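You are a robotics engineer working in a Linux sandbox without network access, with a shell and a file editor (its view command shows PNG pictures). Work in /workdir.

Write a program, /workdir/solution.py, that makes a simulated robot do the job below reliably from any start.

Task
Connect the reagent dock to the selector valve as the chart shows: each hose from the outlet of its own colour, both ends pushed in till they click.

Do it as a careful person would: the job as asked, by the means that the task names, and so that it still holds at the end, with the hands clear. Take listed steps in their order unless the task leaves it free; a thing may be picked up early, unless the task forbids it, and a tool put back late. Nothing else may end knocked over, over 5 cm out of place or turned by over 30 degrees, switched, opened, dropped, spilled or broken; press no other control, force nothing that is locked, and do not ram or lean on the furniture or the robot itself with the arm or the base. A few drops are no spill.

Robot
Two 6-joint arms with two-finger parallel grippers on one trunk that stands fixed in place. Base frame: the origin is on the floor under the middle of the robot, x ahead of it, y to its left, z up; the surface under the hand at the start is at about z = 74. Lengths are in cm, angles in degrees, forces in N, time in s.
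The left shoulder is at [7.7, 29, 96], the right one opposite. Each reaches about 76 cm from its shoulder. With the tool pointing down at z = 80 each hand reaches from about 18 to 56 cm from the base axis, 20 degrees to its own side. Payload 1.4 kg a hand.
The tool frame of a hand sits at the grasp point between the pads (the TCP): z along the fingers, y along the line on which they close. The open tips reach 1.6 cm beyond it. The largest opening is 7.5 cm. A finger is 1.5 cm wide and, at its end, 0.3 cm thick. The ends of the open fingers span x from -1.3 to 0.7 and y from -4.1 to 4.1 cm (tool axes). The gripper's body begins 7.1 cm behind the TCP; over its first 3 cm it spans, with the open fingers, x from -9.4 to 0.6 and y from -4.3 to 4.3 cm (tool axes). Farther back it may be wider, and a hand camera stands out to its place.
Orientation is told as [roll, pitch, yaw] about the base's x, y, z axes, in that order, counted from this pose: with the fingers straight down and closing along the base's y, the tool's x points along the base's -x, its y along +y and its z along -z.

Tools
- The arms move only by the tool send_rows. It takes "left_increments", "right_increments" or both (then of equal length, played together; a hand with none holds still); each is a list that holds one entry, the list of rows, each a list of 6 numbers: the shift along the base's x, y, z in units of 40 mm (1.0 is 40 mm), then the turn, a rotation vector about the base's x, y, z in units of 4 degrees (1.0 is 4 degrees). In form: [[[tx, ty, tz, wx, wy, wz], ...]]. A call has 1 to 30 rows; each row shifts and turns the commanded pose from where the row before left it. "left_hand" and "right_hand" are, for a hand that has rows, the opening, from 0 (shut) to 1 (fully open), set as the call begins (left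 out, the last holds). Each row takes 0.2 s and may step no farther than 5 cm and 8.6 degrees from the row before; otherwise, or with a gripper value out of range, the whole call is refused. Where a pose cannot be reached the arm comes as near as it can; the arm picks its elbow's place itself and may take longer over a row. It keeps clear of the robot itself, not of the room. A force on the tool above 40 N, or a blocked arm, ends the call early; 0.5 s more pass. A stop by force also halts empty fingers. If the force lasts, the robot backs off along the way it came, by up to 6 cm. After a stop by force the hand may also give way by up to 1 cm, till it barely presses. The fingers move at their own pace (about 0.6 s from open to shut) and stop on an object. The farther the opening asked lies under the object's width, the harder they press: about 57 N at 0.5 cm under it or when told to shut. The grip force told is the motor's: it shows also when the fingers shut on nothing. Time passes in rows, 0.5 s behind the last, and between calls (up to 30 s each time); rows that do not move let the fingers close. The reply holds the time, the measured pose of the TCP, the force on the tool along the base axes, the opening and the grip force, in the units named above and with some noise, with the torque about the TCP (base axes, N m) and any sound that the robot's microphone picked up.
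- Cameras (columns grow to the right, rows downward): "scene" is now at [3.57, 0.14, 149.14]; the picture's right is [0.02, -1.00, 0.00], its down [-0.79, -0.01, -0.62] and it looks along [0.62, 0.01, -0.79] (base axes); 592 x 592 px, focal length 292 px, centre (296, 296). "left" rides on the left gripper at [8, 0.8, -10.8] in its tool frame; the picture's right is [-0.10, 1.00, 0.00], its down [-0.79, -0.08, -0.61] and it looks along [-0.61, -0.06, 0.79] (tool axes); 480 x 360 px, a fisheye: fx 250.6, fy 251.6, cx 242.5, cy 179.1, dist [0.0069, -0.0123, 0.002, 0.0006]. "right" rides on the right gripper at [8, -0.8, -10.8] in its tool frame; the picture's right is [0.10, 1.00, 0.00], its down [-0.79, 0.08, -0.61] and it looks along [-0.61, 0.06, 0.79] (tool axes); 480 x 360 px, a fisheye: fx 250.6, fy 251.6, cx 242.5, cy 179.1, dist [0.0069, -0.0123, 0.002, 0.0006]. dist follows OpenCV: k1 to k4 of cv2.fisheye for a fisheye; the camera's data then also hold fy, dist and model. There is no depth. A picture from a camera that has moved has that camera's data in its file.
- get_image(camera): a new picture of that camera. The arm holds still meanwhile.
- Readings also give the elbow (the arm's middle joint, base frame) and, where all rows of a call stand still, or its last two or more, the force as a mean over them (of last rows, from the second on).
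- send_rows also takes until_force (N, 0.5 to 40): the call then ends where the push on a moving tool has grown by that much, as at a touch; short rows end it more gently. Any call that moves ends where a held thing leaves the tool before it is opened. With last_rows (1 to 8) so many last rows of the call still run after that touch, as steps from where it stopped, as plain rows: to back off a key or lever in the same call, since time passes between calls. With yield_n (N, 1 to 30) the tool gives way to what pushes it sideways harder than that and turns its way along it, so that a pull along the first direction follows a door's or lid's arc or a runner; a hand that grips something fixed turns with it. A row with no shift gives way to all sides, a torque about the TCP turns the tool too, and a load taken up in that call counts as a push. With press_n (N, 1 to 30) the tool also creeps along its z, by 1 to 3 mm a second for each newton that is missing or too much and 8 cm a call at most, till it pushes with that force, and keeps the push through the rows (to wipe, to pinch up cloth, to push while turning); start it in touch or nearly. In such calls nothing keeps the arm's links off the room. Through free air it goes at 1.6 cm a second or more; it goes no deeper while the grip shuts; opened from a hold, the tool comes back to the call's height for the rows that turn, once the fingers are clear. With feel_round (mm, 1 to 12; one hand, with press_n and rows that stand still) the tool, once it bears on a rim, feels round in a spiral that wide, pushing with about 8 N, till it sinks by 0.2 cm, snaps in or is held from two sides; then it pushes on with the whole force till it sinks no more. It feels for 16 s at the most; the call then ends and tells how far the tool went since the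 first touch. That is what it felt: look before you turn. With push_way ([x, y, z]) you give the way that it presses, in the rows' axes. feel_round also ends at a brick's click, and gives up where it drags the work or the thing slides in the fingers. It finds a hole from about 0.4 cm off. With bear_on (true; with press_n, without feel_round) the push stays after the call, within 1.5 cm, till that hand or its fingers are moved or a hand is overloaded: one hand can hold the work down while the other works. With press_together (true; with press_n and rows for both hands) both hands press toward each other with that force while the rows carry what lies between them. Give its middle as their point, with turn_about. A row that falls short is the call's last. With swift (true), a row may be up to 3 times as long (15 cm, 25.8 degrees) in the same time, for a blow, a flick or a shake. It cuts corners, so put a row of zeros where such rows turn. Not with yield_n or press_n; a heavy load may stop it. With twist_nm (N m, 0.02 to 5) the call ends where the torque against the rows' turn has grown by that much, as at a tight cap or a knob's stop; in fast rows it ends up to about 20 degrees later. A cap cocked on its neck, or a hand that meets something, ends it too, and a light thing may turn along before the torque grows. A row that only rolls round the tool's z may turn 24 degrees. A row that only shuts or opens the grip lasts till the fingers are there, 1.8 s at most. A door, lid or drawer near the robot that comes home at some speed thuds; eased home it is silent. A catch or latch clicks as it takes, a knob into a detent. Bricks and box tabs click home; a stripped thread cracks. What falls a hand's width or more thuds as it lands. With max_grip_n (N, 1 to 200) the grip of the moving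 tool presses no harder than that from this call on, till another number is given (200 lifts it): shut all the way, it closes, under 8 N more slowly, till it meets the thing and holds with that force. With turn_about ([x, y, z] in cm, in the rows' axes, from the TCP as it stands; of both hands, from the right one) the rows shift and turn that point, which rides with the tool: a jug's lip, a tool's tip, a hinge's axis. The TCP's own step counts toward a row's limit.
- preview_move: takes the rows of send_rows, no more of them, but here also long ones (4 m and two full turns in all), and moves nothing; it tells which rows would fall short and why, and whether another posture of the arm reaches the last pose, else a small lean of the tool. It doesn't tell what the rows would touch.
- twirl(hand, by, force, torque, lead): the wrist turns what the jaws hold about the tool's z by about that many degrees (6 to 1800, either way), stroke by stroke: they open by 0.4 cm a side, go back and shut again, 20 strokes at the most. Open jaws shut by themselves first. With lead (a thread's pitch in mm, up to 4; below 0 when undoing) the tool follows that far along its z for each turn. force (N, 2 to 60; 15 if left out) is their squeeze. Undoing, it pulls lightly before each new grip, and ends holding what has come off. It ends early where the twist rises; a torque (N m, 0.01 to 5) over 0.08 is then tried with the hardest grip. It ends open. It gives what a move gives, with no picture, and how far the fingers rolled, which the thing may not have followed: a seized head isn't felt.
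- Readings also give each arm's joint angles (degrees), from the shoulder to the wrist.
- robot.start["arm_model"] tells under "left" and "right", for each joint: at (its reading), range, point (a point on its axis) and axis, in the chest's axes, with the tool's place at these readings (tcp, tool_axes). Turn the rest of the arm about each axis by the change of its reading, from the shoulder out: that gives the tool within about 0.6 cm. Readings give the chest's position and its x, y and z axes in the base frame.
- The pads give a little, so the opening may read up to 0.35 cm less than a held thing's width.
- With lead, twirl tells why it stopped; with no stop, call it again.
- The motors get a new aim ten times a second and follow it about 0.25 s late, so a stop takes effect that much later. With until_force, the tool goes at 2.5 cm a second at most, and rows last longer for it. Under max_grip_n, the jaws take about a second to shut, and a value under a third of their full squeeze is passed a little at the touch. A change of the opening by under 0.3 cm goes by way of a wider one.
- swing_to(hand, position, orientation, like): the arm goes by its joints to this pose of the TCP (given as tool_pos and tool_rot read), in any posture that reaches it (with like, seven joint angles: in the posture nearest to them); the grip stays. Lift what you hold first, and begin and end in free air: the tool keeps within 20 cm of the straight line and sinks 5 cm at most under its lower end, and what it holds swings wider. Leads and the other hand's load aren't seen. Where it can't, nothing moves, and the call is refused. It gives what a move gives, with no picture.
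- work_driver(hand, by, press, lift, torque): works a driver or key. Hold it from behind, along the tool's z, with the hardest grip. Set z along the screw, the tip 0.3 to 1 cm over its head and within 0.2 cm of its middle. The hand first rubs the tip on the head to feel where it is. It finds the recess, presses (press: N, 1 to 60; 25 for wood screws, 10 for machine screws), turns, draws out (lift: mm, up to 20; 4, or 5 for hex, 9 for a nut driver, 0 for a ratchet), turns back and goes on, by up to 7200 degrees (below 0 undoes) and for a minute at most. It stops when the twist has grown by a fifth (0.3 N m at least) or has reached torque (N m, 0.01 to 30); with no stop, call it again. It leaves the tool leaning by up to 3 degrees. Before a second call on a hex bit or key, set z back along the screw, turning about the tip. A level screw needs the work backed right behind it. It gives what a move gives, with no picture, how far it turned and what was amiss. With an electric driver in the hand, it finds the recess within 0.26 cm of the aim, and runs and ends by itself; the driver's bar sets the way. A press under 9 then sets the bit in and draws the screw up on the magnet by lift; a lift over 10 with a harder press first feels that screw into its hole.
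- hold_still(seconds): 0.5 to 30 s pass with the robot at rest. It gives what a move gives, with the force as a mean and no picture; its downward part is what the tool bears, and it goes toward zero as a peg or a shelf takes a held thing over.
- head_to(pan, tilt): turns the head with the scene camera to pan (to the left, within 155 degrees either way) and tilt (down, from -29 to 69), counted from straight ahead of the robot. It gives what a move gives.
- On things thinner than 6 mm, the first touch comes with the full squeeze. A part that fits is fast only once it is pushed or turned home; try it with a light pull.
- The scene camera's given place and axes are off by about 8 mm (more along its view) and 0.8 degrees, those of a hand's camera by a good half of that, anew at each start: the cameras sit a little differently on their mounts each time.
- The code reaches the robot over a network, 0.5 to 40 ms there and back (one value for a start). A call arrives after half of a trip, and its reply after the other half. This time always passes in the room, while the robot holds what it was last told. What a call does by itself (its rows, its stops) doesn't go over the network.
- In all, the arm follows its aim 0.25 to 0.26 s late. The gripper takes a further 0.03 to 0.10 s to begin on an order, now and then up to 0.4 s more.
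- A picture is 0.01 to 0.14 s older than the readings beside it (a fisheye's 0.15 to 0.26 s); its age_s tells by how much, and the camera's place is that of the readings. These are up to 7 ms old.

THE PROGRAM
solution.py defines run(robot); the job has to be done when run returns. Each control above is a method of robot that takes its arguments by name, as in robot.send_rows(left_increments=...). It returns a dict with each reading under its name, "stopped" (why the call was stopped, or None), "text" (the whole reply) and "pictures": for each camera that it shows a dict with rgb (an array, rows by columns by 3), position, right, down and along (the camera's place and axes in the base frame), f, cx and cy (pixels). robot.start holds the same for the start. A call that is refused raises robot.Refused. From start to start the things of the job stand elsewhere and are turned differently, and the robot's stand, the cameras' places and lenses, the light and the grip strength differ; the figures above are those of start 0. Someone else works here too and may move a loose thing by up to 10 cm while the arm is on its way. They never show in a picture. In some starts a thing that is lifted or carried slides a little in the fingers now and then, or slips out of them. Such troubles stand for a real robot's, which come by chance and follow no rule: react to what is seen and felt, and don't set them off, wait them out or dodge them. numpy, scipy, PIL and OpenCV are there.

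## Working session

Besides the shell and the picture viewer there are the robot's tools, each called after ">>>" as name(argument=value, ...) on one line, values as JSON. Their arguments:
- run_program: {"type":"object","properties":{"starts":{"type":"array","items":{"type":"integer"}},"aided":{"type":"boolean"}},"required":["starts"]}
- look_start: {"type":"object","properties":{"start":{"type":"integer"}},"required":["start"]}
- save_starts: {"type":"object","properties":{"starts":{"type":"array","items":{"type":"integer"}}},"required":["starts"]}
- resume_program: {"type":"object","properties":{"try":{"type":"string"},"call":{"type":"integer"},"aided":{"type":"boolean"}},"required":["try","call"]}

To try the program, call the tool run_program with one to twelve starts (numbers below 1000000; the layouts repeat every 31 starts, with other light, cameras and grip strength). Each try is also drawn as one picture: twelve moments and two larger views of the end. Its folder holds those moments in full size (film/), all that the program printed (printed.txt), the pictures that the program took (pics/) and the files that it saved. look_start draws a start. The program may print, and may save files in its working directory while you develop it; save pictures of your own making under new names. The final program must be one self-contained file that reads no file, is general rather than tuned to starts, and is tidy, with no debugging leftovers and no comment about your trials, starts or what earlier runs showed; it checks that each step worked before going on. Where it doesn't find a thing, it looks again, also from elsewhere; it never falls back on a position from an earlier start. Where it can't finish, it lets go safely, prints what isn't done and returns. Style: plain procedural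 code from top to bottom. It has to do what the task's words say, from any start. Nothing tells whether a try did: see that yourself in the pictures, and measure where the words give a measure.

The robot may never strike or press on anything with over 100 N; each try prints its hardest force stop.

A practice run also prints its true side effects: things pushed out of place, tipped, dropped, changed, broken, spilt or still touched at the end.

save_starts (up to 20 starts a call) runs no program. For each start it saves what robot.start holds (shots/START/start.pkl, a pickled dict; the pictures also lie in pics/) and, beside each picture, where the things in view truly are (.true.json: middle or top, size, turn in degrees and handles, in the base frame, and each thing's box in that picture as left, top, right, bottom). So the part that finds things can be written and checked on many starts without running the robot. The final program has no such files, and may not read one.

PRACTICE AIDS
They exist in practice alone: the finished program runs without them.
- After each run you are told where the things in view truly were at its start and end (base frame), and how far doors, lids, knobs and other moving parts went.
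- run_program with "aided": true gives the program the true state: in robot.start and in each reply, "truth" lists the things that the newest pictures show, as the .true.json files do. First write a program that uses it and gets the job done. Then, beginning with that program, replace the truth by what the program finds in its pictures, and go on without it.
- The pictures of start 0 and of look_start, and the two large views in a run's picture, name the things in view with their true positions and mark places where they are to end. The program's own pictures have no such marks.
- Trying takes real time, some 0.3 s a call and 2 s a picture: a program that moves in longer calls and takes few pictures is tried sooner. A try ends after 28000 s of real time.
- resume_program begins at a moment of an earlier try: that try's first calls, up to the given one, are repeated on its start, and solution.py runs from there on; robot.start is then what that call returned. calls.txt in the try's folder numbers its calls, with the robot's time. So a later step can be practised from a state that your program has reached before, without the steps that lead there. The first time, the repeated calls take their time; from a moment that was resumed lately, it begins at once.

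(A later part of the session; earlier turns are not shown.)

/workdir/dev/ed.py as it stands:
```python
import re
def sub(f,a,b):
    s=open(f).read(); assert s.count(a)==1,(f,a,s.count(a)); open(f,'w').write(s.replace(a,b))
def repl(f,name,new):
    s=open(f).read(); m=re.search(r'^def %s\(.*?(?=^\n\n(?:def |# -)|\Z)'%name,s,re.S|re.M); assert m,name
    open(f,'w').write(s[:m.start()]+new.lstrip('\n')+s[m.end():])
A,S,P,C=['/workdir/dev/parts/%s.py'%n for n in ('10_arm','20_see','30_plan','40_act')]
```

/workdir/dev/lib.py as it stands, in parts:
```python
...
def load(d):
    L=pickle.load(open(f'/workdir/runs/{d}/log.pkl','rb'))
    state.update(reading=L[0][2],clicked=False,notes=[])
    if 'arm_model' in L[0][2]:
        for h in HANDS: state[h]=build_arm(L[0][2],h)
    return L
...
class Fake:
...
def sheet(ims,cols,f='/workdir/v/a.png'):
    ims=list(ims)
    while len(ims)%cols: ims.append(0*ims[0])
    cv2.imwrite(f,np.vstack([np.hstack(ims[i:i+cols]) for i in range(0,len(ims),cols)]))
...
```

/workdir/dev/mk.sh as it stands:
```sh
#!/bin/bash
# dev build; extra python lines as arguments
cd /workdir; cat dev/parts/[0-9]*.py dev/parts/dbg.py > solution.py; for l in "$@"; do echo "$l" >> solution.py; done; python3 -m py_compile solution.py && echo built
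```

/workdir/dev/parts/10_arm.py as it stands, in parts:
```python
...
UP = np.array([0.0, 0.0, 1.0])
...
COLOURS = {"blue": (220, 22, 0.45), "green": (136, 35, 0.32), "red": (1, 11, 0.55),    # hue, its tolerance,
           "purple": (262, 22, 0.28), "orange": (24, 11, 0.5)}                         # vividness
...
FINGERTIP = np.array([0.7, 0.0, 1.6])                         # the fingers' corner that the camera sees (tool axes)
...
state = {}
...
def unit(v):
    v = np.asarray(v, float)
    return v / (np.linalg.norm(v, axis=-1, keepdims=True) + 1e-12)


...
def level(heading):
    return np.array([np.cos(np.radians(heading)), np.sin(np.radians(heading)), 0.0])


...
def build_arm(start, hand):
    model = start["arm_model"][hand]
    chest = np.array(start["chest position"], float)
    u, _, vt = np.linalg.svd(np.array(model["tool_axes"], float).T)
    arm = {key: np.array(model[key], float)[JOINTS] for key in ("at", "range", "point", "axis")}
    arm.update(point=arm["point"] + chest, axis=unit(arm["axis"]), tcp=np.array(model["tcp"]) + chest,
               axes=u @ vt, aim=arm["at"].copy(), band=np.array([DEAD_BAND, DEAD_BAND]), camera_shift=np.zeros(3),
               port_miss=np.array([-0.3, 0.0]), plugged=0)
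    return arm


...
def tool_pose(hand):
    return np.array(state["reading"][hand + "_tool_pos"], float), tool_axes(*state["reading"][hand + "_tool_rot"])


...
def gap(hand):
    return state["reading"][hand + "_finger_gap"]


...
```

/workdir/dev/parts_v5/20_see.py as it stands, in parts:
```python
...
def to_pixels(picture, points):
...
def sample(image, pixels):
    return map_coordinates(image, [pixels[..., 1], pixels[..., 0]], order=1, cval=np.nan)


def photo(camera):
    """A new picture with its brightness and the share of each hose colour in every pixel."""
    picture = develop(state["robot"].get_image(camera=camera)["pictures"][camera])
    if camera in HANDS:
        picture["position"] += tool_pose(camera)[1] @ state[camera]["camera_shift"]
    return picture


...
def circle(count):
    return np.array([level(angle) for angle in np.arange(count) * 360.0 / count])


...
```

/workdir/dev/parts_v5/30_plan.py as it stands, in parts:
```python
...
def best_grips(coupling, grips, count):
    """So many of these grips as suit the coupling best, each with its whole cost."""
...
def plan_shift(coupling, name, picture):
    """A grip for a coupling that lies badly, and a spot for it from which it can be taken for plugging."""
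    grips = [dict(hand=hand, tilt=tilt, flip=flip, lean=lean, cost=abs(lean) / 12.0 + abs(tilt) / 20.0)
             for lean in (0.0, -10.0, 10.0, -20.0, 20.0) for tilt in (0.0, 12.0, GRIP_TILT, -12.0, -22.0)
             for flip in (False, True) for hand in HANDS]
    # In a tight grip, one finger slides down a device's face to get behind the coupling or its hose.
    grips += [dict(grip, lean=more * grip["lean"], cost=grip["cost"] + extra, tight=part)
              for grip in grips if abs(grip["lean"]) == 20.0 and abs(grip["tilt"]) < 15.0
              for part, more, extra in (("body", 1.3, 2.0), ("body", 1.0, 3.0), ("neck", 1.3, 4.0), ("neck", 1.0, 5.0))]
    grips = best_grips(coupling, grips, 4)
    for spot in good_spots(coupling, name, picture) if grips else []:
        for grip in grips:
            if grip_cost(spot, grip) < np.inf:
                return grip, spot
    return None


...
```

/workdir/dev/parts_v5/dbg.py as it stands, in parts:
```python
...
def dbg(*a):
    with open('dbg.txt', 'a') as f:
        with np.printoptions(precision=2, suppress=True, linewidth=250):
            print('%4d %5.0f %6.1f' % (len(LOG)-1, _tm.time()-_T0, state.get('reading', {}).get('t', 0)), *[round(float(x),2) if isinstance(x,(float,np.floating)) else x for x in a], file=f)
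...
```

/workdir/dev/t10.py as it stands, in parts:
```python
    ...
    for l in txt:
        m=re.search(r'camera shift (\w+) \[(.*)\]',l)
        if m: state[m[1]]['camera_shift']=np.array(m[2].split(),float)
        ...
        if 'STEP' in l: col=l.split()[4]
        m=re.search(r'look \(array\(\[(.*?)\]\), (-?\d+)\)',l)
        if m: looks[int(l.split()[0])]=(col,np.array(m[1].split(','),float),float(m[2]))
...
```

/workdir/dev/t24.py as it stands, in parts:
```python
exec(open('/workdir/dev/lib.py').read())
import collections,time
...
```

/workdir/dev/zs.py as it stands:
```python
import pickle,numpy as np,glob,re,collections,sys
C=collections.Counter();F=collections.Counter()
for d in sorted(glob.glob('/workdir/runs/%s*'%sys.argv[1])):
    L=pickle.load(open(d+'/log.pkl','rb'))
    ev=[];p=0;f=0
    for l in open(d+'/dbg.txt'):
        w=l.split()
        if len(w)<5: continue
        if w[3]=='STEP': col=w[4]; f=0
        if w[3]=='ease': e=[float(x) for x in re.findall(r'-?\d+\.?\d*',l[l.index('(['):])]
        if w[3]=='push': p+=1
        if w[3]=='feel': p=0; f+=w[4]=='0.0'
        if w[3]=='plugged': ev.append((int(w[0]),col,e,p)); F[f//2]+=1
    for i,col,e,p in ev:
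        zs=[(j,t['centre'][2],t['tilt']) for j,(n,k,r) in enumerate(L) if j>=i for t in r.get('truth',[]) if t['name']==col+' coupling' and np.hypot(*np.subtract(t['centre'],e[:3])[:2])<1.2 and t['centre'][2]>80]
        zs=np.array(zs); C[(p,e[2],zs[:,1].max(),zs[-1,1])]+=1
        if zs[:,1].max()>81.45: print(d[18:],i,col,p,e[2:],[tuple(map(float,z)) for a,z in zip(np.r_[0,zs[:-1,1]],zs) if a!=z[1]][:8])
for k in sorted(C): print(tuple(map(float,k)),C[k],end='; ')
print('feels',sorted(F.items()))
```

View /workdir/runs/049_start102/film.png

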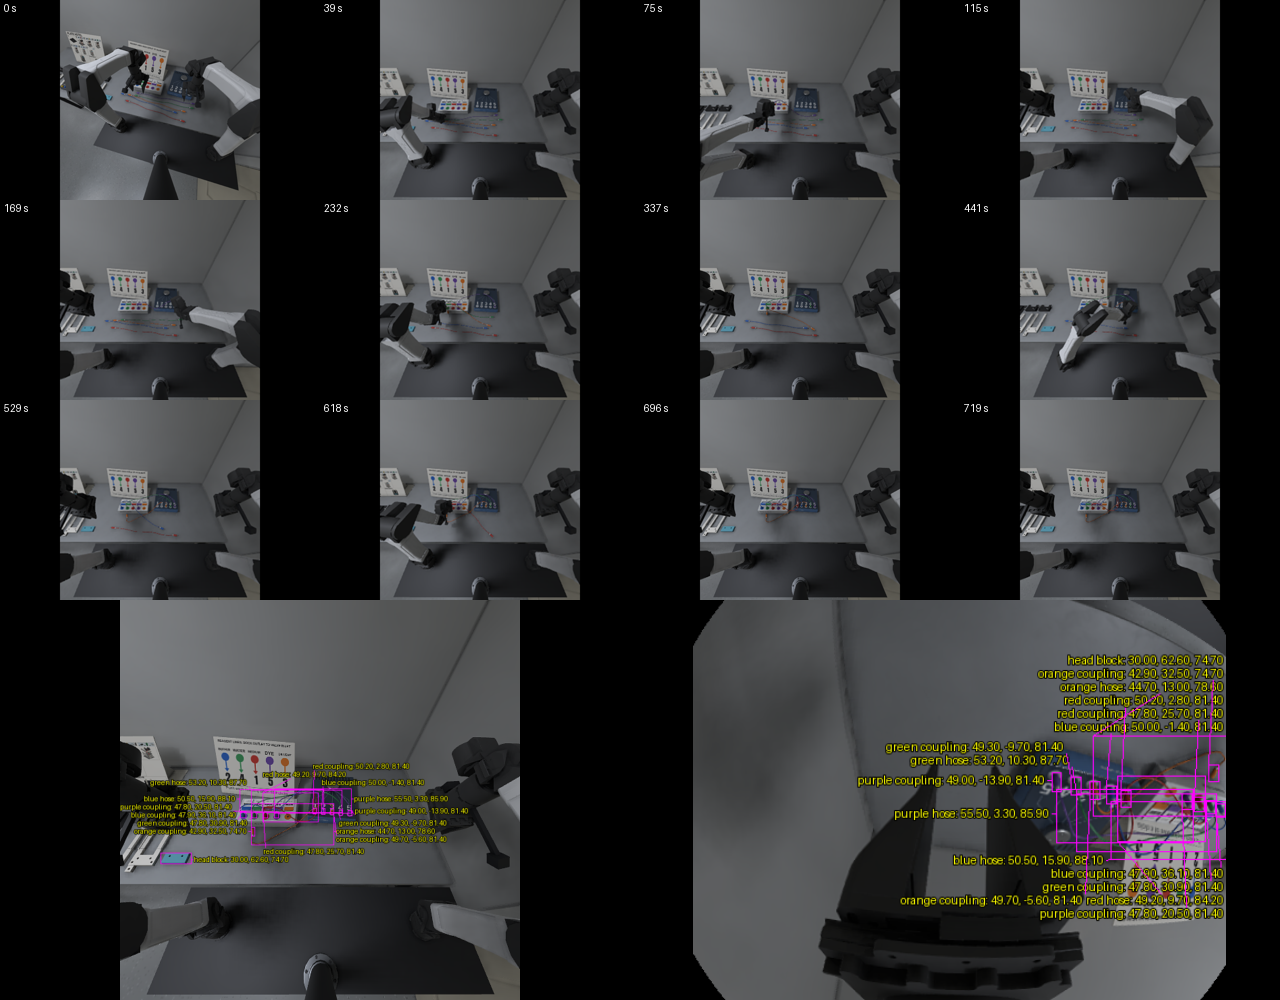

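```bash
cd /workdir; cat dev/pk.py dev/lib.py | head -80; ls runs/049_start102/pics | grep scene.png | tr '\n' ' '; python3 - <<'EOF'
import cv2,glob,numpy as np
fs=sorted(glob.glob('runs/049_start102/pics/*_scene.png'))
ims=[]
for f in fs[:12]:
    im=cv2.imread(f)[215:400,120:400]
    im=np.clip(im*1.7,0,255).astype(np.uint8)
    im=cv2.resize(im,None,fx=2,fy=2,interpolation=cv2.INTER_CUBIC)
    cv2.putText(im,f[-14:-10],(5,20),0,0.6,(0,255,255),2); ims.append(im)
cv2.imwrite('v/a.png',np.vstack([np.hstack(ims[i:i+3]) for i in range(3,12,3)]))
EOF
```

```text
# pk.py cols scale run:call ...   montage of logged pictures
import sys,pickle,cv2,numpy as np
cols,sc=int(sys.argv[1]),float(sys.argv[2]); ims=[]; C={}
for a in sys.argv[3:]:
    if ':' in a: d,a=a.split(':')
    if d not in C: C={d:pickle.load(open(f'/workdir/runs/{d}/log.pkl','rb'))}
    i=int(a)
    while C[d][i][0]!='get_image': i-=1
    n,k,r=C[d][i]; im=r['pictures'][k['camera']]['rgb'][...,::-1]
    if k['camera']=='scene': im=cv2.resize(im[215:455,116:436],(480,360),interpolation=cv2.INTER_CUBIC)
    im=cv2.resize((255*(im/255.)**.7).astype(np.uint8),None,fx=sc,fy=sc,interpolation=cv2.INTER_CUBIC)
    cv2.putText(im,f'{d[4:]} {i} {k["camera"]}',(4,14),0,.5,(0,255,255),1); ims.append(im)
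while len(ims)%cols: ims.append(0*ims[0])
cv2.imwrite('/workdir/v/a.png',np.vstack([np.hstack(ims[i:i+cols]) for i in range(0,len(ims),cols)]))
import pickle,sys,glob,os
for _f in sorted(glob.glob('/workdir/dev/parts/[0-9]*.py')): exec(compile(open(_f).read(),_f,'exec'))
np.set_printoptions(precision=2,suppress=True,linewidth=220)
def load(d):
    L=pickle.load(open(f'/workdir/runs/{d}/log.pkl','rb'))
    state.update(reading=L[0][2],clicked=False,notes=[])
    if 'arm_model' in L[0][2]:
        for h in HANDS: state[h]=build_arm(L[0][2],h)
    return L
import json
def layout(s):
    T=[]
    for f in sorted(glob.glob(f'/workdir/shots/{s%31}/pics/*.true.json')):
        j=json.load(open(f)); j=j if isinstance(j,list) else j.get('things',j)
        for t in j:
            if not any(t['name']==o['name'] and np.linalg.norm(np.array(t['centre'])-o['centre'])<.5 for o in T): T.append(t)
    return T
class Fake:
    def __init__(s,pic): s.pic=pic
    def get_image(s,camera): return {'pictures':{camera:s.pic}}
def pics(L):
    for i,(n,k,r) in enumerate(L):
        if 'left_tool_pos' in r: state['reading']=r
        if n=='get_image':
            state['robot']=Fake(r['pictures'][k['camera']]); yield i,k['camera']
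def draw(p,sc=2,g=.7):
    a=cv2.resize((255*(p['rgb'][...,::-1]/255.)**g).astype(np.uint8),None,fx=sc,fy=sc,interpolation=cv2.INTER_CUBIC)
    if 'fit' in state:
        for q,k in zip(*state['fit'][3:]): cv2.circle(a,tuple(int(v) for v in (q+.5)*sc),1,(0,255,255) if k else (0,0,255),-1)
    return a
def sheet(ims,cols,f='/workdir/v/a.png'):
    ims=list(ims)
    while len(ims)%cols: ims.append(0*ims[0])
    cv2.imwrite(f,np.vstack([np.hstack(ims[i:i+cols]) for i in range(0,len(ims),cols)]))
def dbg(*a): pass
def truth(*a): return None
000_scene.png 010_scene.png 011_scene.png 012_scene.png 041_scene.png 094_scene.png 124_scene.png 169_scene.png 219_scene.png 292_scene.png 421_scene.png 463_scene.png 506_scene.png 547_scene.png 588_scene.png 590_scene.png 593_scene.png 603_scene.png 
```

View /workdir/v/a.png

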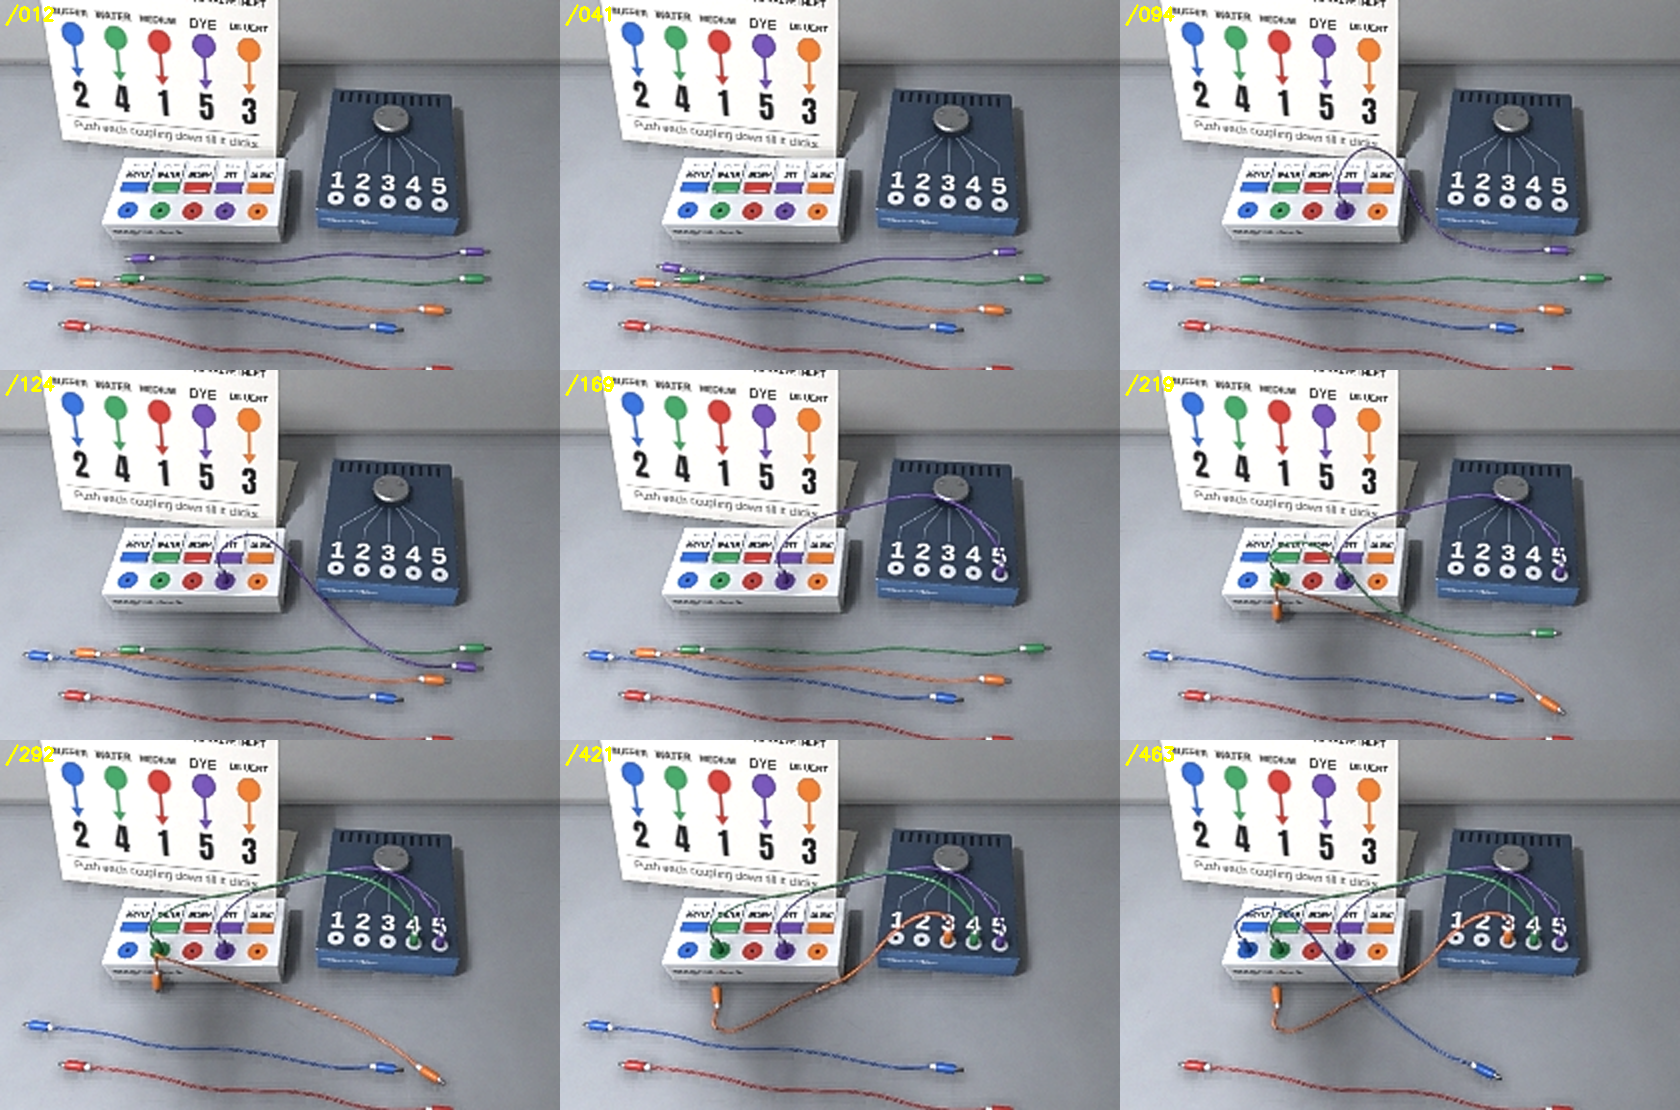

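```bash
cd /workdir; awk '$1>=143 && $1<=190' runs/049_start102/dbg.txt | cut -c1-200 | grep -v feel; python3 - <<'EOF'
import pickle
L=pickle.load(open('runs/049_start102/log.pkl','rb'))
print([i for i in range(143,190) if L[i][0]=='get_image'])
EOF
python3 dev/pk.py 3 1.1 049_start102:147 150 156 158 163 166
```

```text
 143   301  196.6   follow dock (array([0., 0., 0.]), np.float64(0.0), np.float32(0.99))
 143   301  196.6   follow valve (array([-0.2,  0. ,  0. ]), np.float64(-2.0), np.float32(0.71))
 143   303  196.6 STEP green dock [38.55 35.   74.7 ] 86.94 {'hand': 'left', 'tilt': 27.0, 'flip': False, 'lean': 0.0, 'cost': np.float64(0.0)} plug  true ([38.6, 35.2, 74.6], 1.0, 90)
 146   310  205.0   look (array([38.83, 34.9 , 74.45]), 88) agree 1.0 true ([38.6, 35.2, 74.6], 1.0, 90)
 146   310  205.0   rooms [1.0, 1.6]
 150   314  208.9   look (array([38.51, 34.84, 74.72]), 89) agree 1.0 true ([38.6, 35.2, 74.6], 1.0, 90)
 153   317  213.2     down 0.7 -0.16 [0.06 0.25 0.  ] [-5.1, 2.8, 3.6]
 154   319  214.3     down 0.0 0.42 [0.13 0.18 0.  ] [-5.2, 2.4, 7.6]
 156   322  215.2   look (array([38.62, 34.78, 74.76]), 88) agree 1.0 true ([38.6, 35.2, 74.6], 0.0, 90)
 156   322  215.2   off 0.24 0.24 0.01 True
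 158   328  217.2   look (array([39.02, 34.73, 74.65]), 88) agree 1.0 true ([39.0, 35.2, 74.7], -2.0, 90)
 158   328  217.2   gap 1.22
 158   328  217.2   held [-0.27 -0.17  1.21] ahead 0.32 below 1.21 nose [ 2.12 -0.12  2.47] gap 1.22
 163   355  225.8   wide (array([48.2 , 30.97, 80.58]), array([ 1.28, -1.33,  0.6 ])) (np.float64(0.8139490719843429), array([1.  , 0.61, 0.97, 0.86, 0.72]))
 166   367  229.8   near (array([47.96, 31.04, 80.63]), array([ 1.36, -1.58,  2.25])) (np.float64(0.7344927126350066), array([1.  , 0.64, 0.92, 0.72, 0.61])) nose [45.67 31.01 83.62] true ([45.4, 31.0
 169   378  233.2   near (array([47.97, 30.97, 80.57]), array([ 1.13, -1.58,  1.49])) (np.float64(0.6908121861479972), array([0.81, 0.64, 0.61, 0.69, 0.78])) nose [47.42 31.27 82.52] true ([47.2, 31.3
 181   417  247.3     push [47.8  30.9  78.63] [-6.9, -1.6, 19.0] ([47.8, 30.8, 81.4], 157.0, 1) ['heard: snap']
 182   419  248.2     ease [48.13 30.91 79.18] [-5.0, 0.1, 5.1] ([47.8, 30.9, 81.4], 157.0, 1)
 182   419  248.2   plugged [ 0.15 -0.22] [ 0.03 -0.19]
 188   433  258.3   follow dock (array([0. , 0.2, 0. ]), np.float64(-1.0), np.float32(0.76))
 188   433  258.3   follow valve (array([-0.2,  0. ,  0. ]), np.float64(-2.0), np.float32(0.71))
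 188   435  258.3 STEP green valve [ 41.3  -11.75  74.7 ] -87.58 {'hand': 'right', 'tilt': 27.0, 'flip': False, 'lean': 0.0, 'cost': np.float64(0.0)} plug  true ([41.4, -11.8, 74.6], 180.0, 90)
[143, 146, 150, 156, 158, 163, 166, 169, 188]
```

View /workdir/v/a.png

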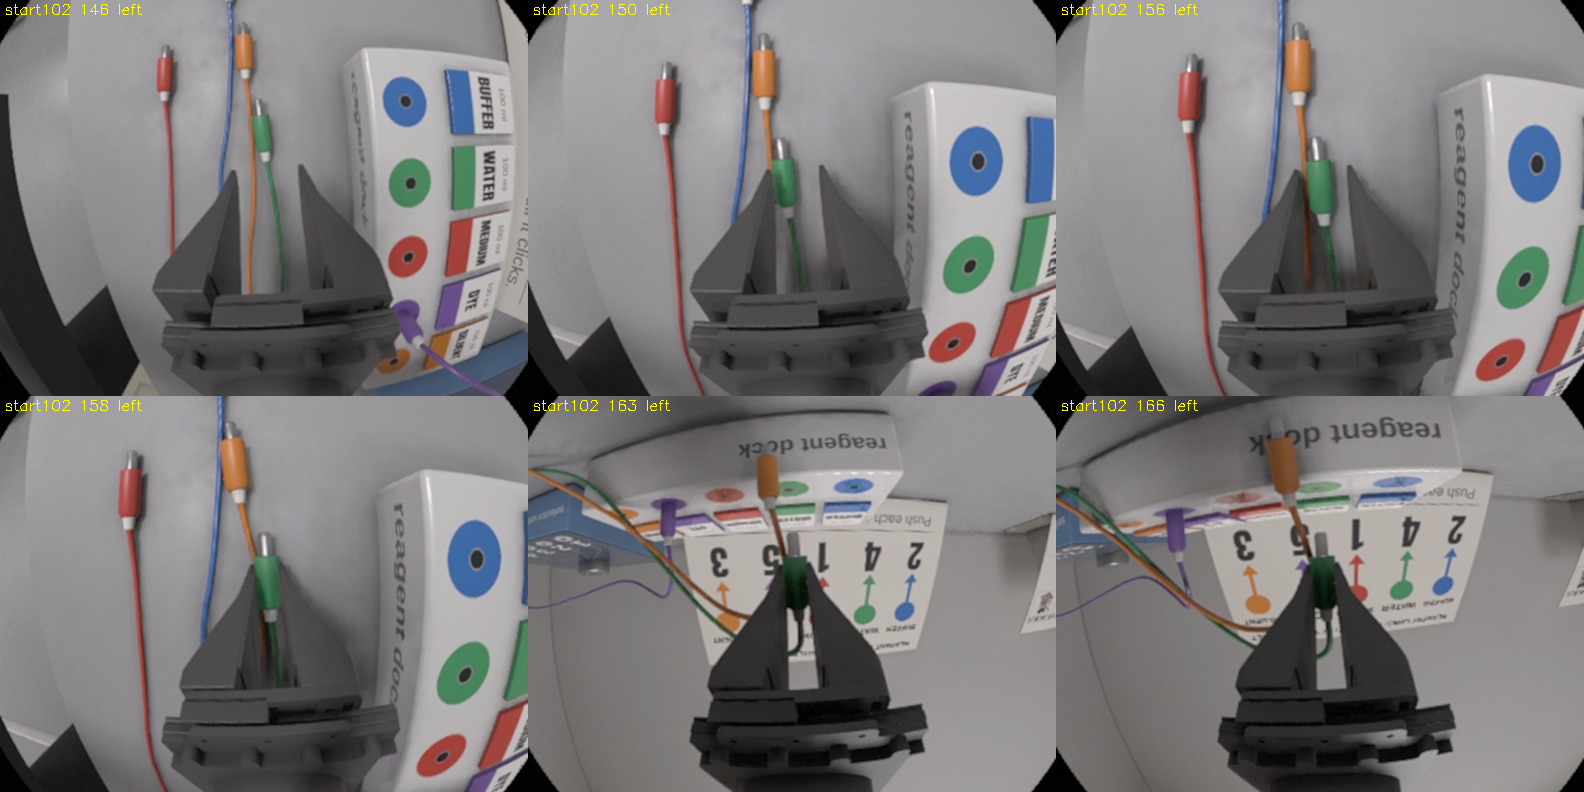

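```bash
cd /workdir; cat > dev/t25.py <<'EOF'
import glob,re,pickle,numpy as np,sys,os
for d in sorted(glob.glob('runs/04[569]_start*')):
    lines=open(d+'/dbg.txt').read().split('\n')
    L=None
    step=None
    for l in lines:
        if ' STEP ' in l: step=l; rooms=None
        m=re.search(r'rooms \[(.*), (.*)\]',l)
        if m: rooms=(float(m[1]),float(m[2]),int(l.split()[0]))
        if ' wide ' in l and step and rooms and min(rooms[:2])<1.2:
            if L is None: L=pickle.load(open(d+'/log.pkl','rb'))
            i=int(l.split()[0]); col=step.split()[4]
            T=[(t['name'][:6],t['centre']) for t in L[i][2].get('truth',[]) if 'coupling' in t['name'] and not t['name'].startswith(col) and t['centre'][2]>75.5 and abs(t['centre'][2]-81.4)>0.25]
            print(d[5:],step.split()[0],col,step.split()[5],np.round(rooms,2),T)
            step=None
EOF
python3 dev/t25.py
```

```text
045_start24 246 red dock [  1.6   1.  249. ] []
045_start30 52 purple valve [ 1.6   1.05 55.  ] []
045_start46 75 green dock [ 1.   1.6 78. ] []
045_start48 100 purple valve [  1.6   1.  103. ] []
045_start48 397 blue dock [  1.6   1.  400. ] []
045_start53 11 purple dock [ 1.   1.6 14. ] []
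045_start53 76 purple valve [ 1.   1.6 79. ] []
045_start53 180 green dock [  1.6   1.  183. ] []
045_start55 275 red dock [  1.6   1.  278. ] []
045_start55 719 blue valve [  1.    1.6 722. ] []
045_start57 11 green valve [ 1.6  1.  14. ] []
045_start69 160 purple valve [  1.6   1.  163. ] []
045_start75 155 purple valve [  1.05   1.6  158.  ] []
045_start75 241 green dock [  1.    1.6 244. ] []
045_start75 376 orange valve [  1.6   1.  390. ] []
046_start35 51 green dock [ 1.6  1.  54. ] []
046_start37 76 green dock [ 1.   1.6 83. ] []
046_start37 319 blue valve [  1.6   1.  322. ] []
046_start43 224 orange dock [  1.    1.6 227. ] []
046_start43 365 red valve [  1.6   1.  381. ] []
046_start52 211 green valve [  1.6   1.  214. ] []
046_start55 226 blue valve [  1.   1. 229.] []
046_start57 130 blue valve [  1.    1.6 133. ] []
046_start58 53 green dock [ 1.6  1.  56. ] []
046_start58 143 orange valve [  1.6   1.  158. ] []
046_start61 110 purple valve [  1.05   1.6  113.  ] []
046_start84 11 purple dock [ 1.   1.6 14. ] []
046_start84 259 blue valve [  1.6   1.  262. ] []
046_start84 368 green dock [  1.    1.6 371. ] []
046_start86 208 blue valve [  1.   1. 211.] [('orange', [43.9, 1.5, 75.6])]
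046_start86 383 red valve [  1.6   1.  386. ] []
049_start102 143 green dock [  1.    1.6 146. ] [('orange', [43.5, 30.0, 81.0])]
049_start103 89 green dock [ 1.  1. 92.] []
049_start104 130 green dock [  1.15   1.6  133.  ] []
049_start104 252 blue valve [  1.6   1.  255. ] [('red co', [46.3, 1.5, 76.3])]
049_start106 155 purple valve [  1.6    1.15 158.  ] []
049_start106 264 green dock [  1.    1.6 267. ] []
049_start106 343 orange valve [  1.6   1.  346. ] []
049_start94 103 green valve [  1.6   1.  106. ] []
049_start98 132 green dock [  1.    1.6 135. ] []
```

```bash
cd /workdir; cat runs/0[2-4]*_start*/printed.txt | sed -E 's/(blue|green|red|purple|orange)/C/g' | cut -c1-110 | sort | uniq -c | sort -rn | head -30; echo; for r in 045 046 049; do grep -H TROUBLE runs/${r}_start*/dbg.txt | cut -c6-170; done
```

```text
     32 Trying again: the fingers do not get down round the C coupling
     32 Not done: the C hose is not in the dock.
     28 Trying again: the arm was stopped: stopped in row 4 (left hand): the arm was blocked; the commanded pose is no
     27 Not done: the C hose is not in the valve.
     25 Trying again: the ports of the dock cannot be made out
     16 Trying again: the fingers did not get the C coupling
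     12 Trying again: the C coupling sits badly in the fingers
     12 Trying again: the C coupling does not lie as it seemed to
     10 Trying again: the fingers did not get the dock's cartridge
      8 Trying again: the arm was stopped: stopped in row 1 (left hand): the arm was blocked; the commanded pose is no
      7 Trying again: the C coupling is not where it was
      7 Traceback (most recent call last):
      6 Trying again: the fingers did not get behind the C coupling
      6 Trying again: the C coupling does not click into the valve
      6   File "solution.py", line 164, in play
      6   File "solution.py", line 1125, in run
      6   File "<frozen runpy>", line 88, in _run_code
      6   File "<frozen runpy>", line 203, in _run_module_as_main
      6     ~~~~^^
      6     work()  # DBG
      6     raise Trouble("the arm was stopped: " + reply["stopped"])
      4 Trying again: the arm was stopped: stopped in row 2 (left hand): the held thing left the tool; the commanded p
      4 Trying again: the C coupling did not click into the dock
      3 Trying again: the fingers did not get the C hose
      3 Trying again: the arm was stopped: stopped in row 4 (left hand): the force on the tool passed its limit at 40 
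      3 Trying again: the arm was stopped: stopped in row 3 (left hand): the force on the tool passed its limit at 40 
      3 Trying again: the arm was stopped: stopped in row 2 (left hand): the arm was blocked; the commanded pose is no
      3 On the way aside: the arm was stopped: stopped in row 15 (left hand): the arm was blocked; the commanded pose 

045_start18/dbg.txt:  54    84   63.0 TROUBLE the arm was stopped: stopped in row 8 (left hand): the held thing left the tool; the commanded pose is now the measured
045_start24/dbg.txt: 302   807  419.7 TROUBLE the fingers did not get behind the red coupling
045_start24/dbg.txt: 347   919  489.5 TROUBLE the fingers did not get behind the red coupling
045_start24/dbg.txt: 519  1199  705.5 TROUBLE the fingers did not get the red coupling
045_start24/dbg.txt: 751  1724  987.2 TROUBLE the coupling did not find its port in the valve
045_start30/dbg.txt: 272   677  365.1 TROUBLE the blue coupling does not click into the valve
045_start30/dbg.txt: 584  1419  769.7 TROUBLE the red coupling does not click into the valve
045_start55/dbg.txt: 329   836  454.8 TROUBLE the fingers did not get behind the red coupling
045_start55/dbg.txt: 525  1257  709.8 TROUBLE the fingers do not get down round the red coupling
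045_start55/dbg.txt: 544  1298  741.7 TROUBLE the fingers did not get behind the red coupling
045_start55/dbg.txt: 639  1503  879.4 TROUBLE the fingers did not get the red coupling
045_start55/dbg.txt: 864  2006 1152.2 TROUBLE the coupling did not find its port in the valve
045_start55/dbg.txt:1066  2589 1406.5 TROUBLE the blue coupling does not click into the valve
045_start55/dbg.txt:1187  2933 1550.0 TROUBLE the blue coupling does not click into the valve
045_start57/dbg.txt: 144   399  213.2 TROUBLE the fingers did not get behind the purple coupling
045_start57/dbg.txt: 163   449  245.7 TROUBLE the arm was stopped: stopped in row 2 (left hand): the held thing left the tool; the commanded pose is now the measured
045_start57/dbg.txt: 183   511  278.9 TROUBLE the fingers did not get behind the purple coupling
045_start57/dbg.txt: 202   558  311.1 TROUBLE the arm was stopped: stopped in row 2 (left hand): the held thing left the tool; the commanded pose is now the measured
045_start57/dbg.txt: 623  1691  866.4 TROUBLE the fingers did not get the blue coupling
045_start57/dbg.txt: 659  1826  916.0 TROUBLE the arm was stopped: stopped in row 2 (right hand): the held thing left the tool; the commanded pose is now the measure
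045_start75/dbg.txt: 293   631  399.6 TROUBLE the orange coupling sits badly in the fingers
045_start80/dbg.txt: 194   373  232.8 TROUBLE the purple coupling does not click into the dock
046_start47/dbg.txt: 219   598  309.9 TROUBLE the orange coupling does not lie as it seemed to
046_start61/dbg.txt:  77   216  100.0 TROUBLE the purple coupling sits badly in the fingers
046_start61/dbg.txt: 274   692  371.0 TROUBLE the blue coupling sits badly in the fingers
046_start86/dbg.txt: 155   392  205.7 TROUBLE the fingers do not get down round the blue coupling
046_start86/dbg.txt: 490  1351  624.9 TROUBLE the fingers do not get down round the orange coupling
046_start86/dbg.txt: 533  1485  670.5 TROUBLE the fingers do not get down round the orange coupling
046_start86/dbg.txt: 553  1549  694.9 TROUBLE the orange coupling sits badly in the fingers
046_start86/dbg.txt: 596  1682  740.9 TROUBLE the fingers do not get down round the orange coupling
046_start86/dbg.txt: 615  1743  763.8 TROUBLE the orange coupling sits badly in the fingers
046_start86/dbg.txt: 659  1858  809.9 TROUBLE the orange coupling sits badly in the fingers
046_start86/dbg.txt: 775  2102  954.7 TROUBLE the fingers did not get the orange coupling
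049_start93/dbg.txt: 251   512  339.4 TROUBLE the fingers did not get the orange coupling
```

```bash
cd /workdir; cat > dev/t26.py <<'EOF'
exec(open('/workdir/dev/lib.py').read())
import re
ims=[]
for d in sorted(glob.glob('runs/04[569]_start*')):
    lines=open(d+'/dbg.txt').read().split('\n'); L=None; step=None; rooms=None
    for n,l in enumerate(lines):
        if ' STEP ' in l: step=l; rooms=None
        m=re.search(r'rooms \[(.*), (.*)\]',l)
        if m: rooms=(float(m[1]),float(m[2]))
        m=re.search(r'camera shift (\w+) \[(.*)\]',l)
        if m: state.setdefault('cs',{})[m[1]]=np.array(m[2].split(),float)
        if ' off ' in l and rooms and min(rooms)<1.2 and l.endswith('True') and ' plug ' in step:
            if L is None: L=load(d[5:])
            i=int(l.split()[0]); col=step.split()[4]
            m=re.search(r'look \(array\(\[(.*?)\]\), (-?\d+)\)',lines[n-1]); mid=np.array(m[1].split(','),float); head=float(m[2])
            hand=L[i][1]['camera']; j=i
            while 'left_tool_pos' not in L[j][2]: j-=1
            state['reading']=L[j][2]; state[hand]['camera_shift']=state['cs'][hand]; state['robot']=Fake(L[i][2]['pictures'][hand])
            p=photo(hand); place,axes=tool_pose(hand)
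            tip=place+axes@FINGERTIP
            along,across=np.mgrid[-1.2:0.5:0.1,-1:1.01:0.05]
            base=tip*[1,1,0]+(mid[2]-0.45)*UP
            pts=base+along[...,None]*level(head)+(across*(gap(hand)/2-0.1))[...,None]*unit(axes[:,1]*[1,1,0])
            px=to_pixels(p,pts)
            sc={c:float((np.nan_to_num(sample(p['share'][c],px)).max(1)>0.4).mean()) for c in COLOURS if c!=col}
            c=max(sc,key=sc.get)
            print(d[5:],i,col,np.round(rooms,2),c,round(sc[c],2))
            a=cv2.resize((255*(p['rgb'][...,::-1]/255.)**.7).astype(np.uint8),None,fx=2,fy=2,interpolation=cv2.INTER_CUBIC)
            for q in px[[0,0,-1,-1],[0,-1,0,-1]]: cv2.circle(a,tuple(int(v) for v in (q+.5)*2),2,(0,255,255),-1)
            cx,cy=(px.mean((0,1))*2).astype(int); a=a[cy-120:cy+120,cx-90:cx+90].copy()
            cv2.putText(a,'%s %d %.2f'%(d[5:8]+d[14:],i,sc[c]),(2,14),0,.45,(0,255,255),1); ims.append(a)
sheet(ims,9)
EOF
python3 dev/t26.py | awk '$NF>0.1'
```

```text
045_start24 260 red [1.6 1. ] blue 0.47
045_start53 87 purple [1.  1.6] blue 0.18
046_start37 93 green [1.  1.6] orange 1.0
046_start43 236 orange [1.  1.6] red 0.65
046_start43 378 red [1.6 1. ] blue 0.12
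046_start43 390 red [1.6 1. ] blue 0.47
046_start55 240 blue [1. 1.] orange 0.82
046_start86 221 blue [1. 1.] orange 1.0
049_start102 156 green [1.  1.6] orange 1.0
049_start103 101 green [1. 1.] orange 0.53
049_start104 263 blue [1.6 1. ] purple 0.53
049_start106 275 green [1.  1.6] orange 0.18
```

View /workdir/v/a.png

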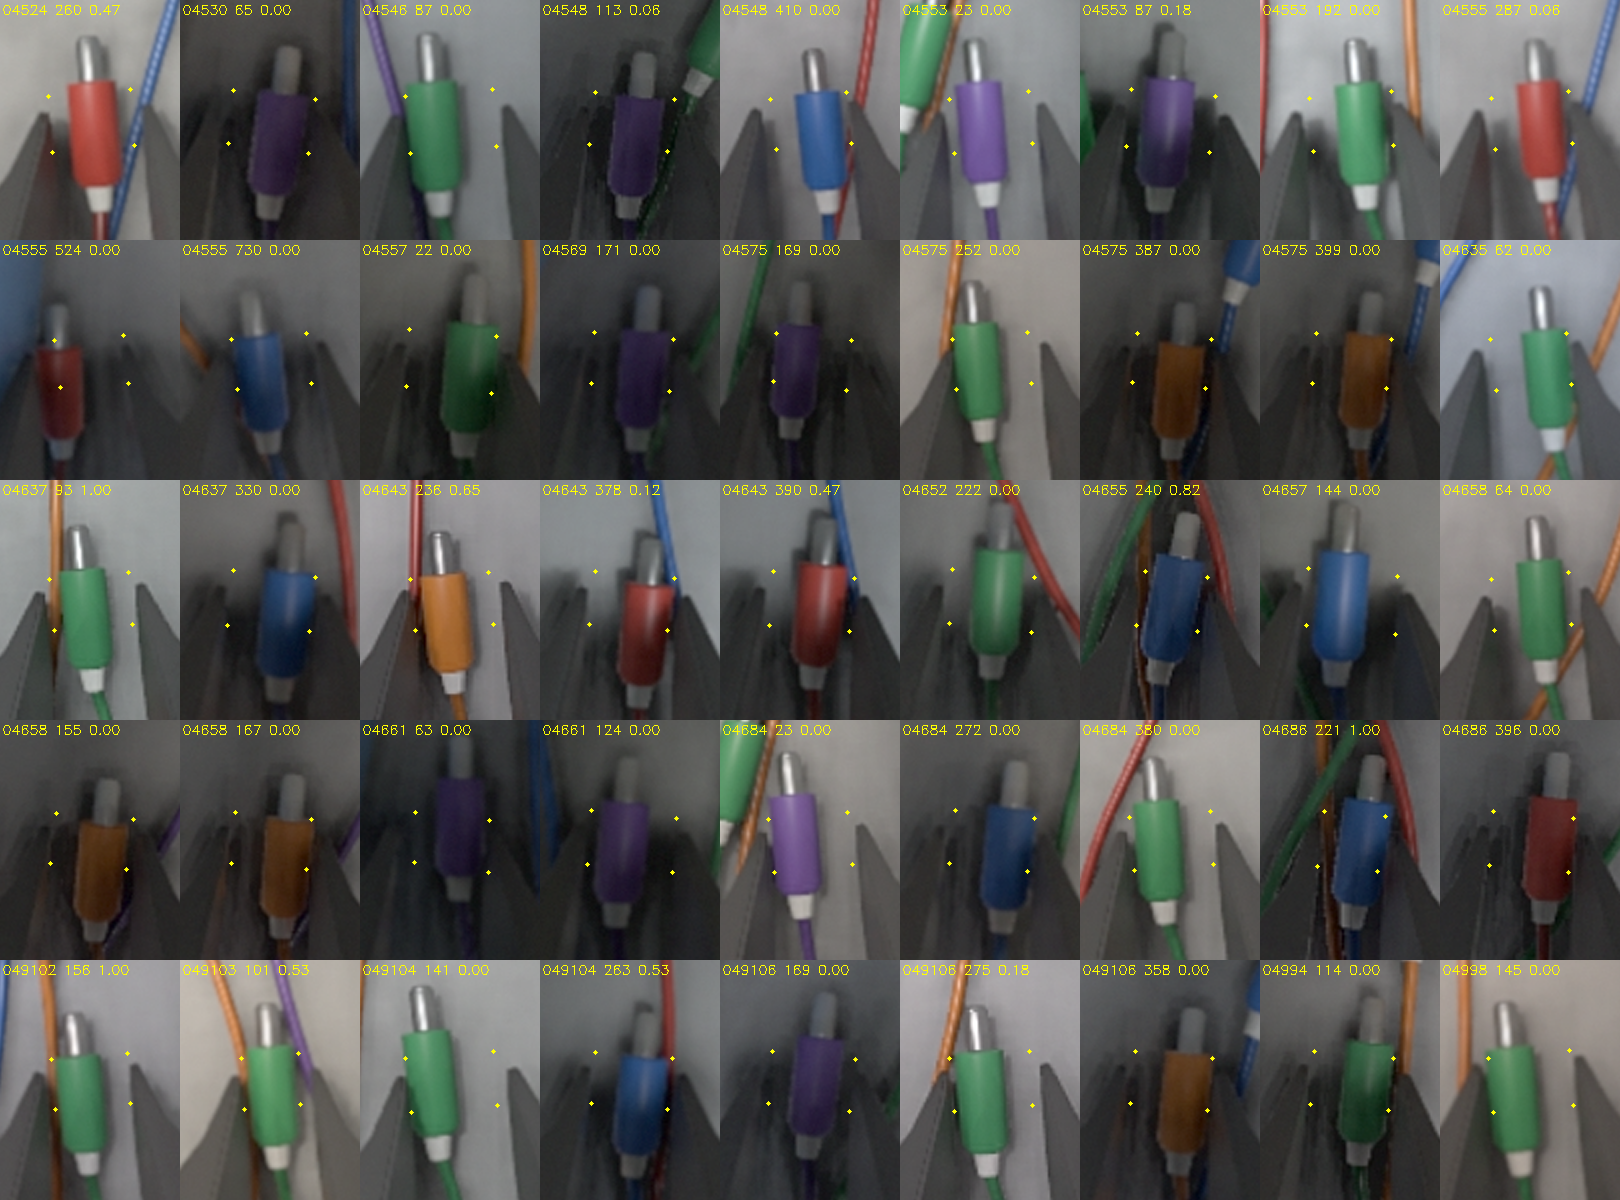

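```bash
cd /workdir; cat > /tmp/e.py <<'EOF'
exec(open('/workdir/dev/ed.py').read())
sub(P,'''    grips = best_grips(coupling, grips, 4)
''','''    # A coupling that points at a device is taken by its hose.
    grips += [dict(grip, cost=grip["cost"] + 7.0, tight="neck") for grip in grips if abs(grip["lean"]) < 15.0]
    grips = best_grips(coupling, grips, 4)
''')
EOF
python3 /tmp/e.py; cat dev/x7.py; dev/mk.sh "REPLAY=('runs/049_start102',256)"; sed -n 255,260p runs/049_start102/calls.txt | cut -c1-150
```

```text
_c=connect_one
def connect_one():
    return len(LOG)<REPLAY[1]+STOP and _c()
built
255 336.2 s send_rows
256 336.9 s swing_to
257 337.0 s get_image
258 343.9 s send_rows
259 345.7 s send_rows
260 345.7 s get_image
```

>>> resume_program(try="runs/049_start102", call=256, aided=true)

```text
start 102: the program ran to its end; ended at 954 s after 469 calls; force stops 0; side effects: none; picture: runs/050_start102/film.png
truly, at the start (base frame, cm): blue hose middle [34.0, 22.0, 74.3]; blue coupling middle [37.5, 49.1, 74.7], turned -6.0 degrees; blue coupling middle [30.9, -5.0, 74.6], turned -7.0 degrees; green hose middle [38.5, 8.0, 74.3]; green coupling middle [38.8, 35.3, 74.7], turned 1.0 degrees; green coupling middle [38.8, -19.3, 74.6], turned 0.0 degrees; red hose middle [27.8, 14.3, 74.3]; red coupling middle [31.2, 41.4, 74.7], turned -6.0 degrees; red coupling middle [24.7, -12.8, 74.6], turned -7.0 degrees; purple hose middle [42.6, 7.3, 74.3]; purple coupling middle [42.2, 34.5, 74.7], turned 2.0 degrees; purple coupling middle [43.5, -20.0, 74.6], turned 1.0 degrees; orange hose middle [35.6, 14.7, 74.3]; orange coupling middle [38.0, 41.9, 74.7], turned -4.0 degrees; orange coupling middle [33.7, -12.5, 74.6], turned -4.0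 degrees; reagent dock middle [52.0, 25.6, 77.3], turned -91.0 degrees
truly, at the end (base frame, cm): blue hose middle [49.8, 16.3, 85.0]; blue coupling middle [47.9, 36.1, 81.4], turned 156.0 degrees; blue coupling middle [50.0, -1.4, 81.4], turned 153.0 degrees; green hose middle [53.2, 10.4, 87.7]; green coupling middle [47.9, 30.9, 81.4], turned 156.0 degrees; green coupling middle [49.4, -9.7, 81.4], turned 154.0 degrees; red hose middle [49.2, 9.4, 84.6]; red coupling middle [47.8, 25.7, 81.4], turned 156.0 degrees; red coupling middle [50.2, 2.8, 81.4], turned 154.0 degrees; purple hose middle [55.4, 3.3, 86.1]; purple coupling middle [47.8, 20.5, 81.4], turned 159.0 degrees; purple coupling middle [49.0, -13.9, 81.4], turned -163.0 degrees; orange hose middle [48.3, 9.2, 81.5]; orange coupling middle [47.7, 15.3, 81.4], turned 21.0 degrees; orange coupling middle [49.7, -5.5, 81.4], turned 59.0 degrees; head block middle [30.0, 62.6, 74.7], turned -90.0 degrees
Trying again: the fingers did not get the orange coupling
```

```bash
cd /workdir; grep -E "STEP|TROUBLE|END|CROSS" runs/050_start102/dbg.txt | cut -c1-300 | tail -12; grep -E "no click|brush|late" runs/050_start102/dbg.txt | wc -l; python3 dev/zs.py 049 | tail -15
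```

```text
 300   481  423.0 STEP orange dock [42.3 32.  74.7] 24.06 {'hand': 'left', 'tilt': -12.0, 'flip': True, 'lean': 26.0, 'cost': 6.266666666666667, 'tight': 'neck'} shift (array([37.8, 36.4, 74.7]), 66.82435657931055) true ([42.3, 32.1, 74.7], -73.0, 89)
 324   518  462.0 STEP orange dock [38.3 36.5 74.7] 55.85 {'hand': 'left', 'tilt': -22.0, 'flip': True, 'lean': 0.0, 'cost': 1.1} shift (array([39.8, 34.4, 74.7]), 64.10834140669334) true ([38.2, 36.4, 74.7], -36.0, 88)
 362   556  506.0 STEP orange dock [39.3  34.75 74.7 ] 53.79 {'hand': 'left', 'tilt': -22.0, 'flip': True, 'lean': 0.0, 'cost': 1.1} shift (array([39.8, 30.4, 74.7]), 57.63447824715534) true ([39.4, 34.8, 74.7], -47.0, 86)
 376   570  523.7 TROUBLE the fingers did not get the orange coupling
 381   577  530.7 STEP orange dock [39.3  34.75 74.7 ] 53.72 {'hand': 'left', 'tilt': -12.0, 'flip': True, 'lean': 10.0, 'cost': 1.4333333333333333} shift (array([32.8, 34.4, 74.7]), 78.55762895314058) true ([39.2, 34.8, 74.7], -47.0, 87)
 408   608  564.9 STEP orange dock [32.3 34.5 74.7] 74.63 {'hand': 'left', 'tilt': 27.0, 'flip': False, 'lean': 0.0, 'cost': np.float64(0.0)} plug  true ([32.3, 34.5, 74.7], -15.0, 89)
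 460   685  630.3 STEP blue dock [37.55 49.25 74.7 ] 79.87 {'hand': 'left', 'tilt': 0.0, 'flip': True, 'lean': 0.0, 'cost': 0.0} shift (array([35.8, 46.4, 74.7]), 85.73330603206404) true ([37.6, 49.2, 74.6], -8.0, 90)
 485   711  660.3 STEP blue dock [35.05 46.5  74.7 ] 86.13 {'hand': 'left', 'tilt': 27.0, 'flip': False, 'lean': 0.0, 'cost': np.float64(0.0)} plug  true ([35.2, 46.5, 74.7], 0.0, 89)
 525   764  712.6 STEP blue valve [31.05 -3.5  74.7 ] -117.88 {'hand': 'left', 'tilt': 27.0, 'flip': False, 'lean': 0.0, 'cost': np.float64(0.0)} plug  true ([31.1, -3.6, 74.6], 151.0, 90)
 646   941  848.1 STEP red dock [31.05 41.25 74.7 ] 81.2 {'hand': 'left', 'tilt': 27.0, 'flip': False, 'lean': 0.0, 'cost': np.float64(0.0)} plug  true ([31.3, 41.4, 74.6], -7.0, 90)
 686  1011  901.8 STEP red valve [24.3  -9.25 74.7 ] -125.7 {'hand': 'left', 'tilt': 27.0, 'flip': False, 'lean': 0.0, 'cost': np.float64(0.0)} plug  true ([24.3, -9.5, 74.6], 144.0, 90)
 725  1082  954.3 END {'blue': [], 'green': [], 'red': [], 'purple': [], 'orange': []} {'blue': 3, 'green': 2, 'red': 2, 'purple': 4, 'orange': 6}
0
(1.0, 81.3, 81.3, 81.3) 1; (1.0, 81.3, 81.4, 81.3) 2; (1.0, 81.3, 81.4, 81.4) 20; (1.0, 81.4, 81.4, 81.4) 96; feels [(1, 95), (2, 10), (3, 10), (4, 2), (5, 1), (6, 1)]
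```

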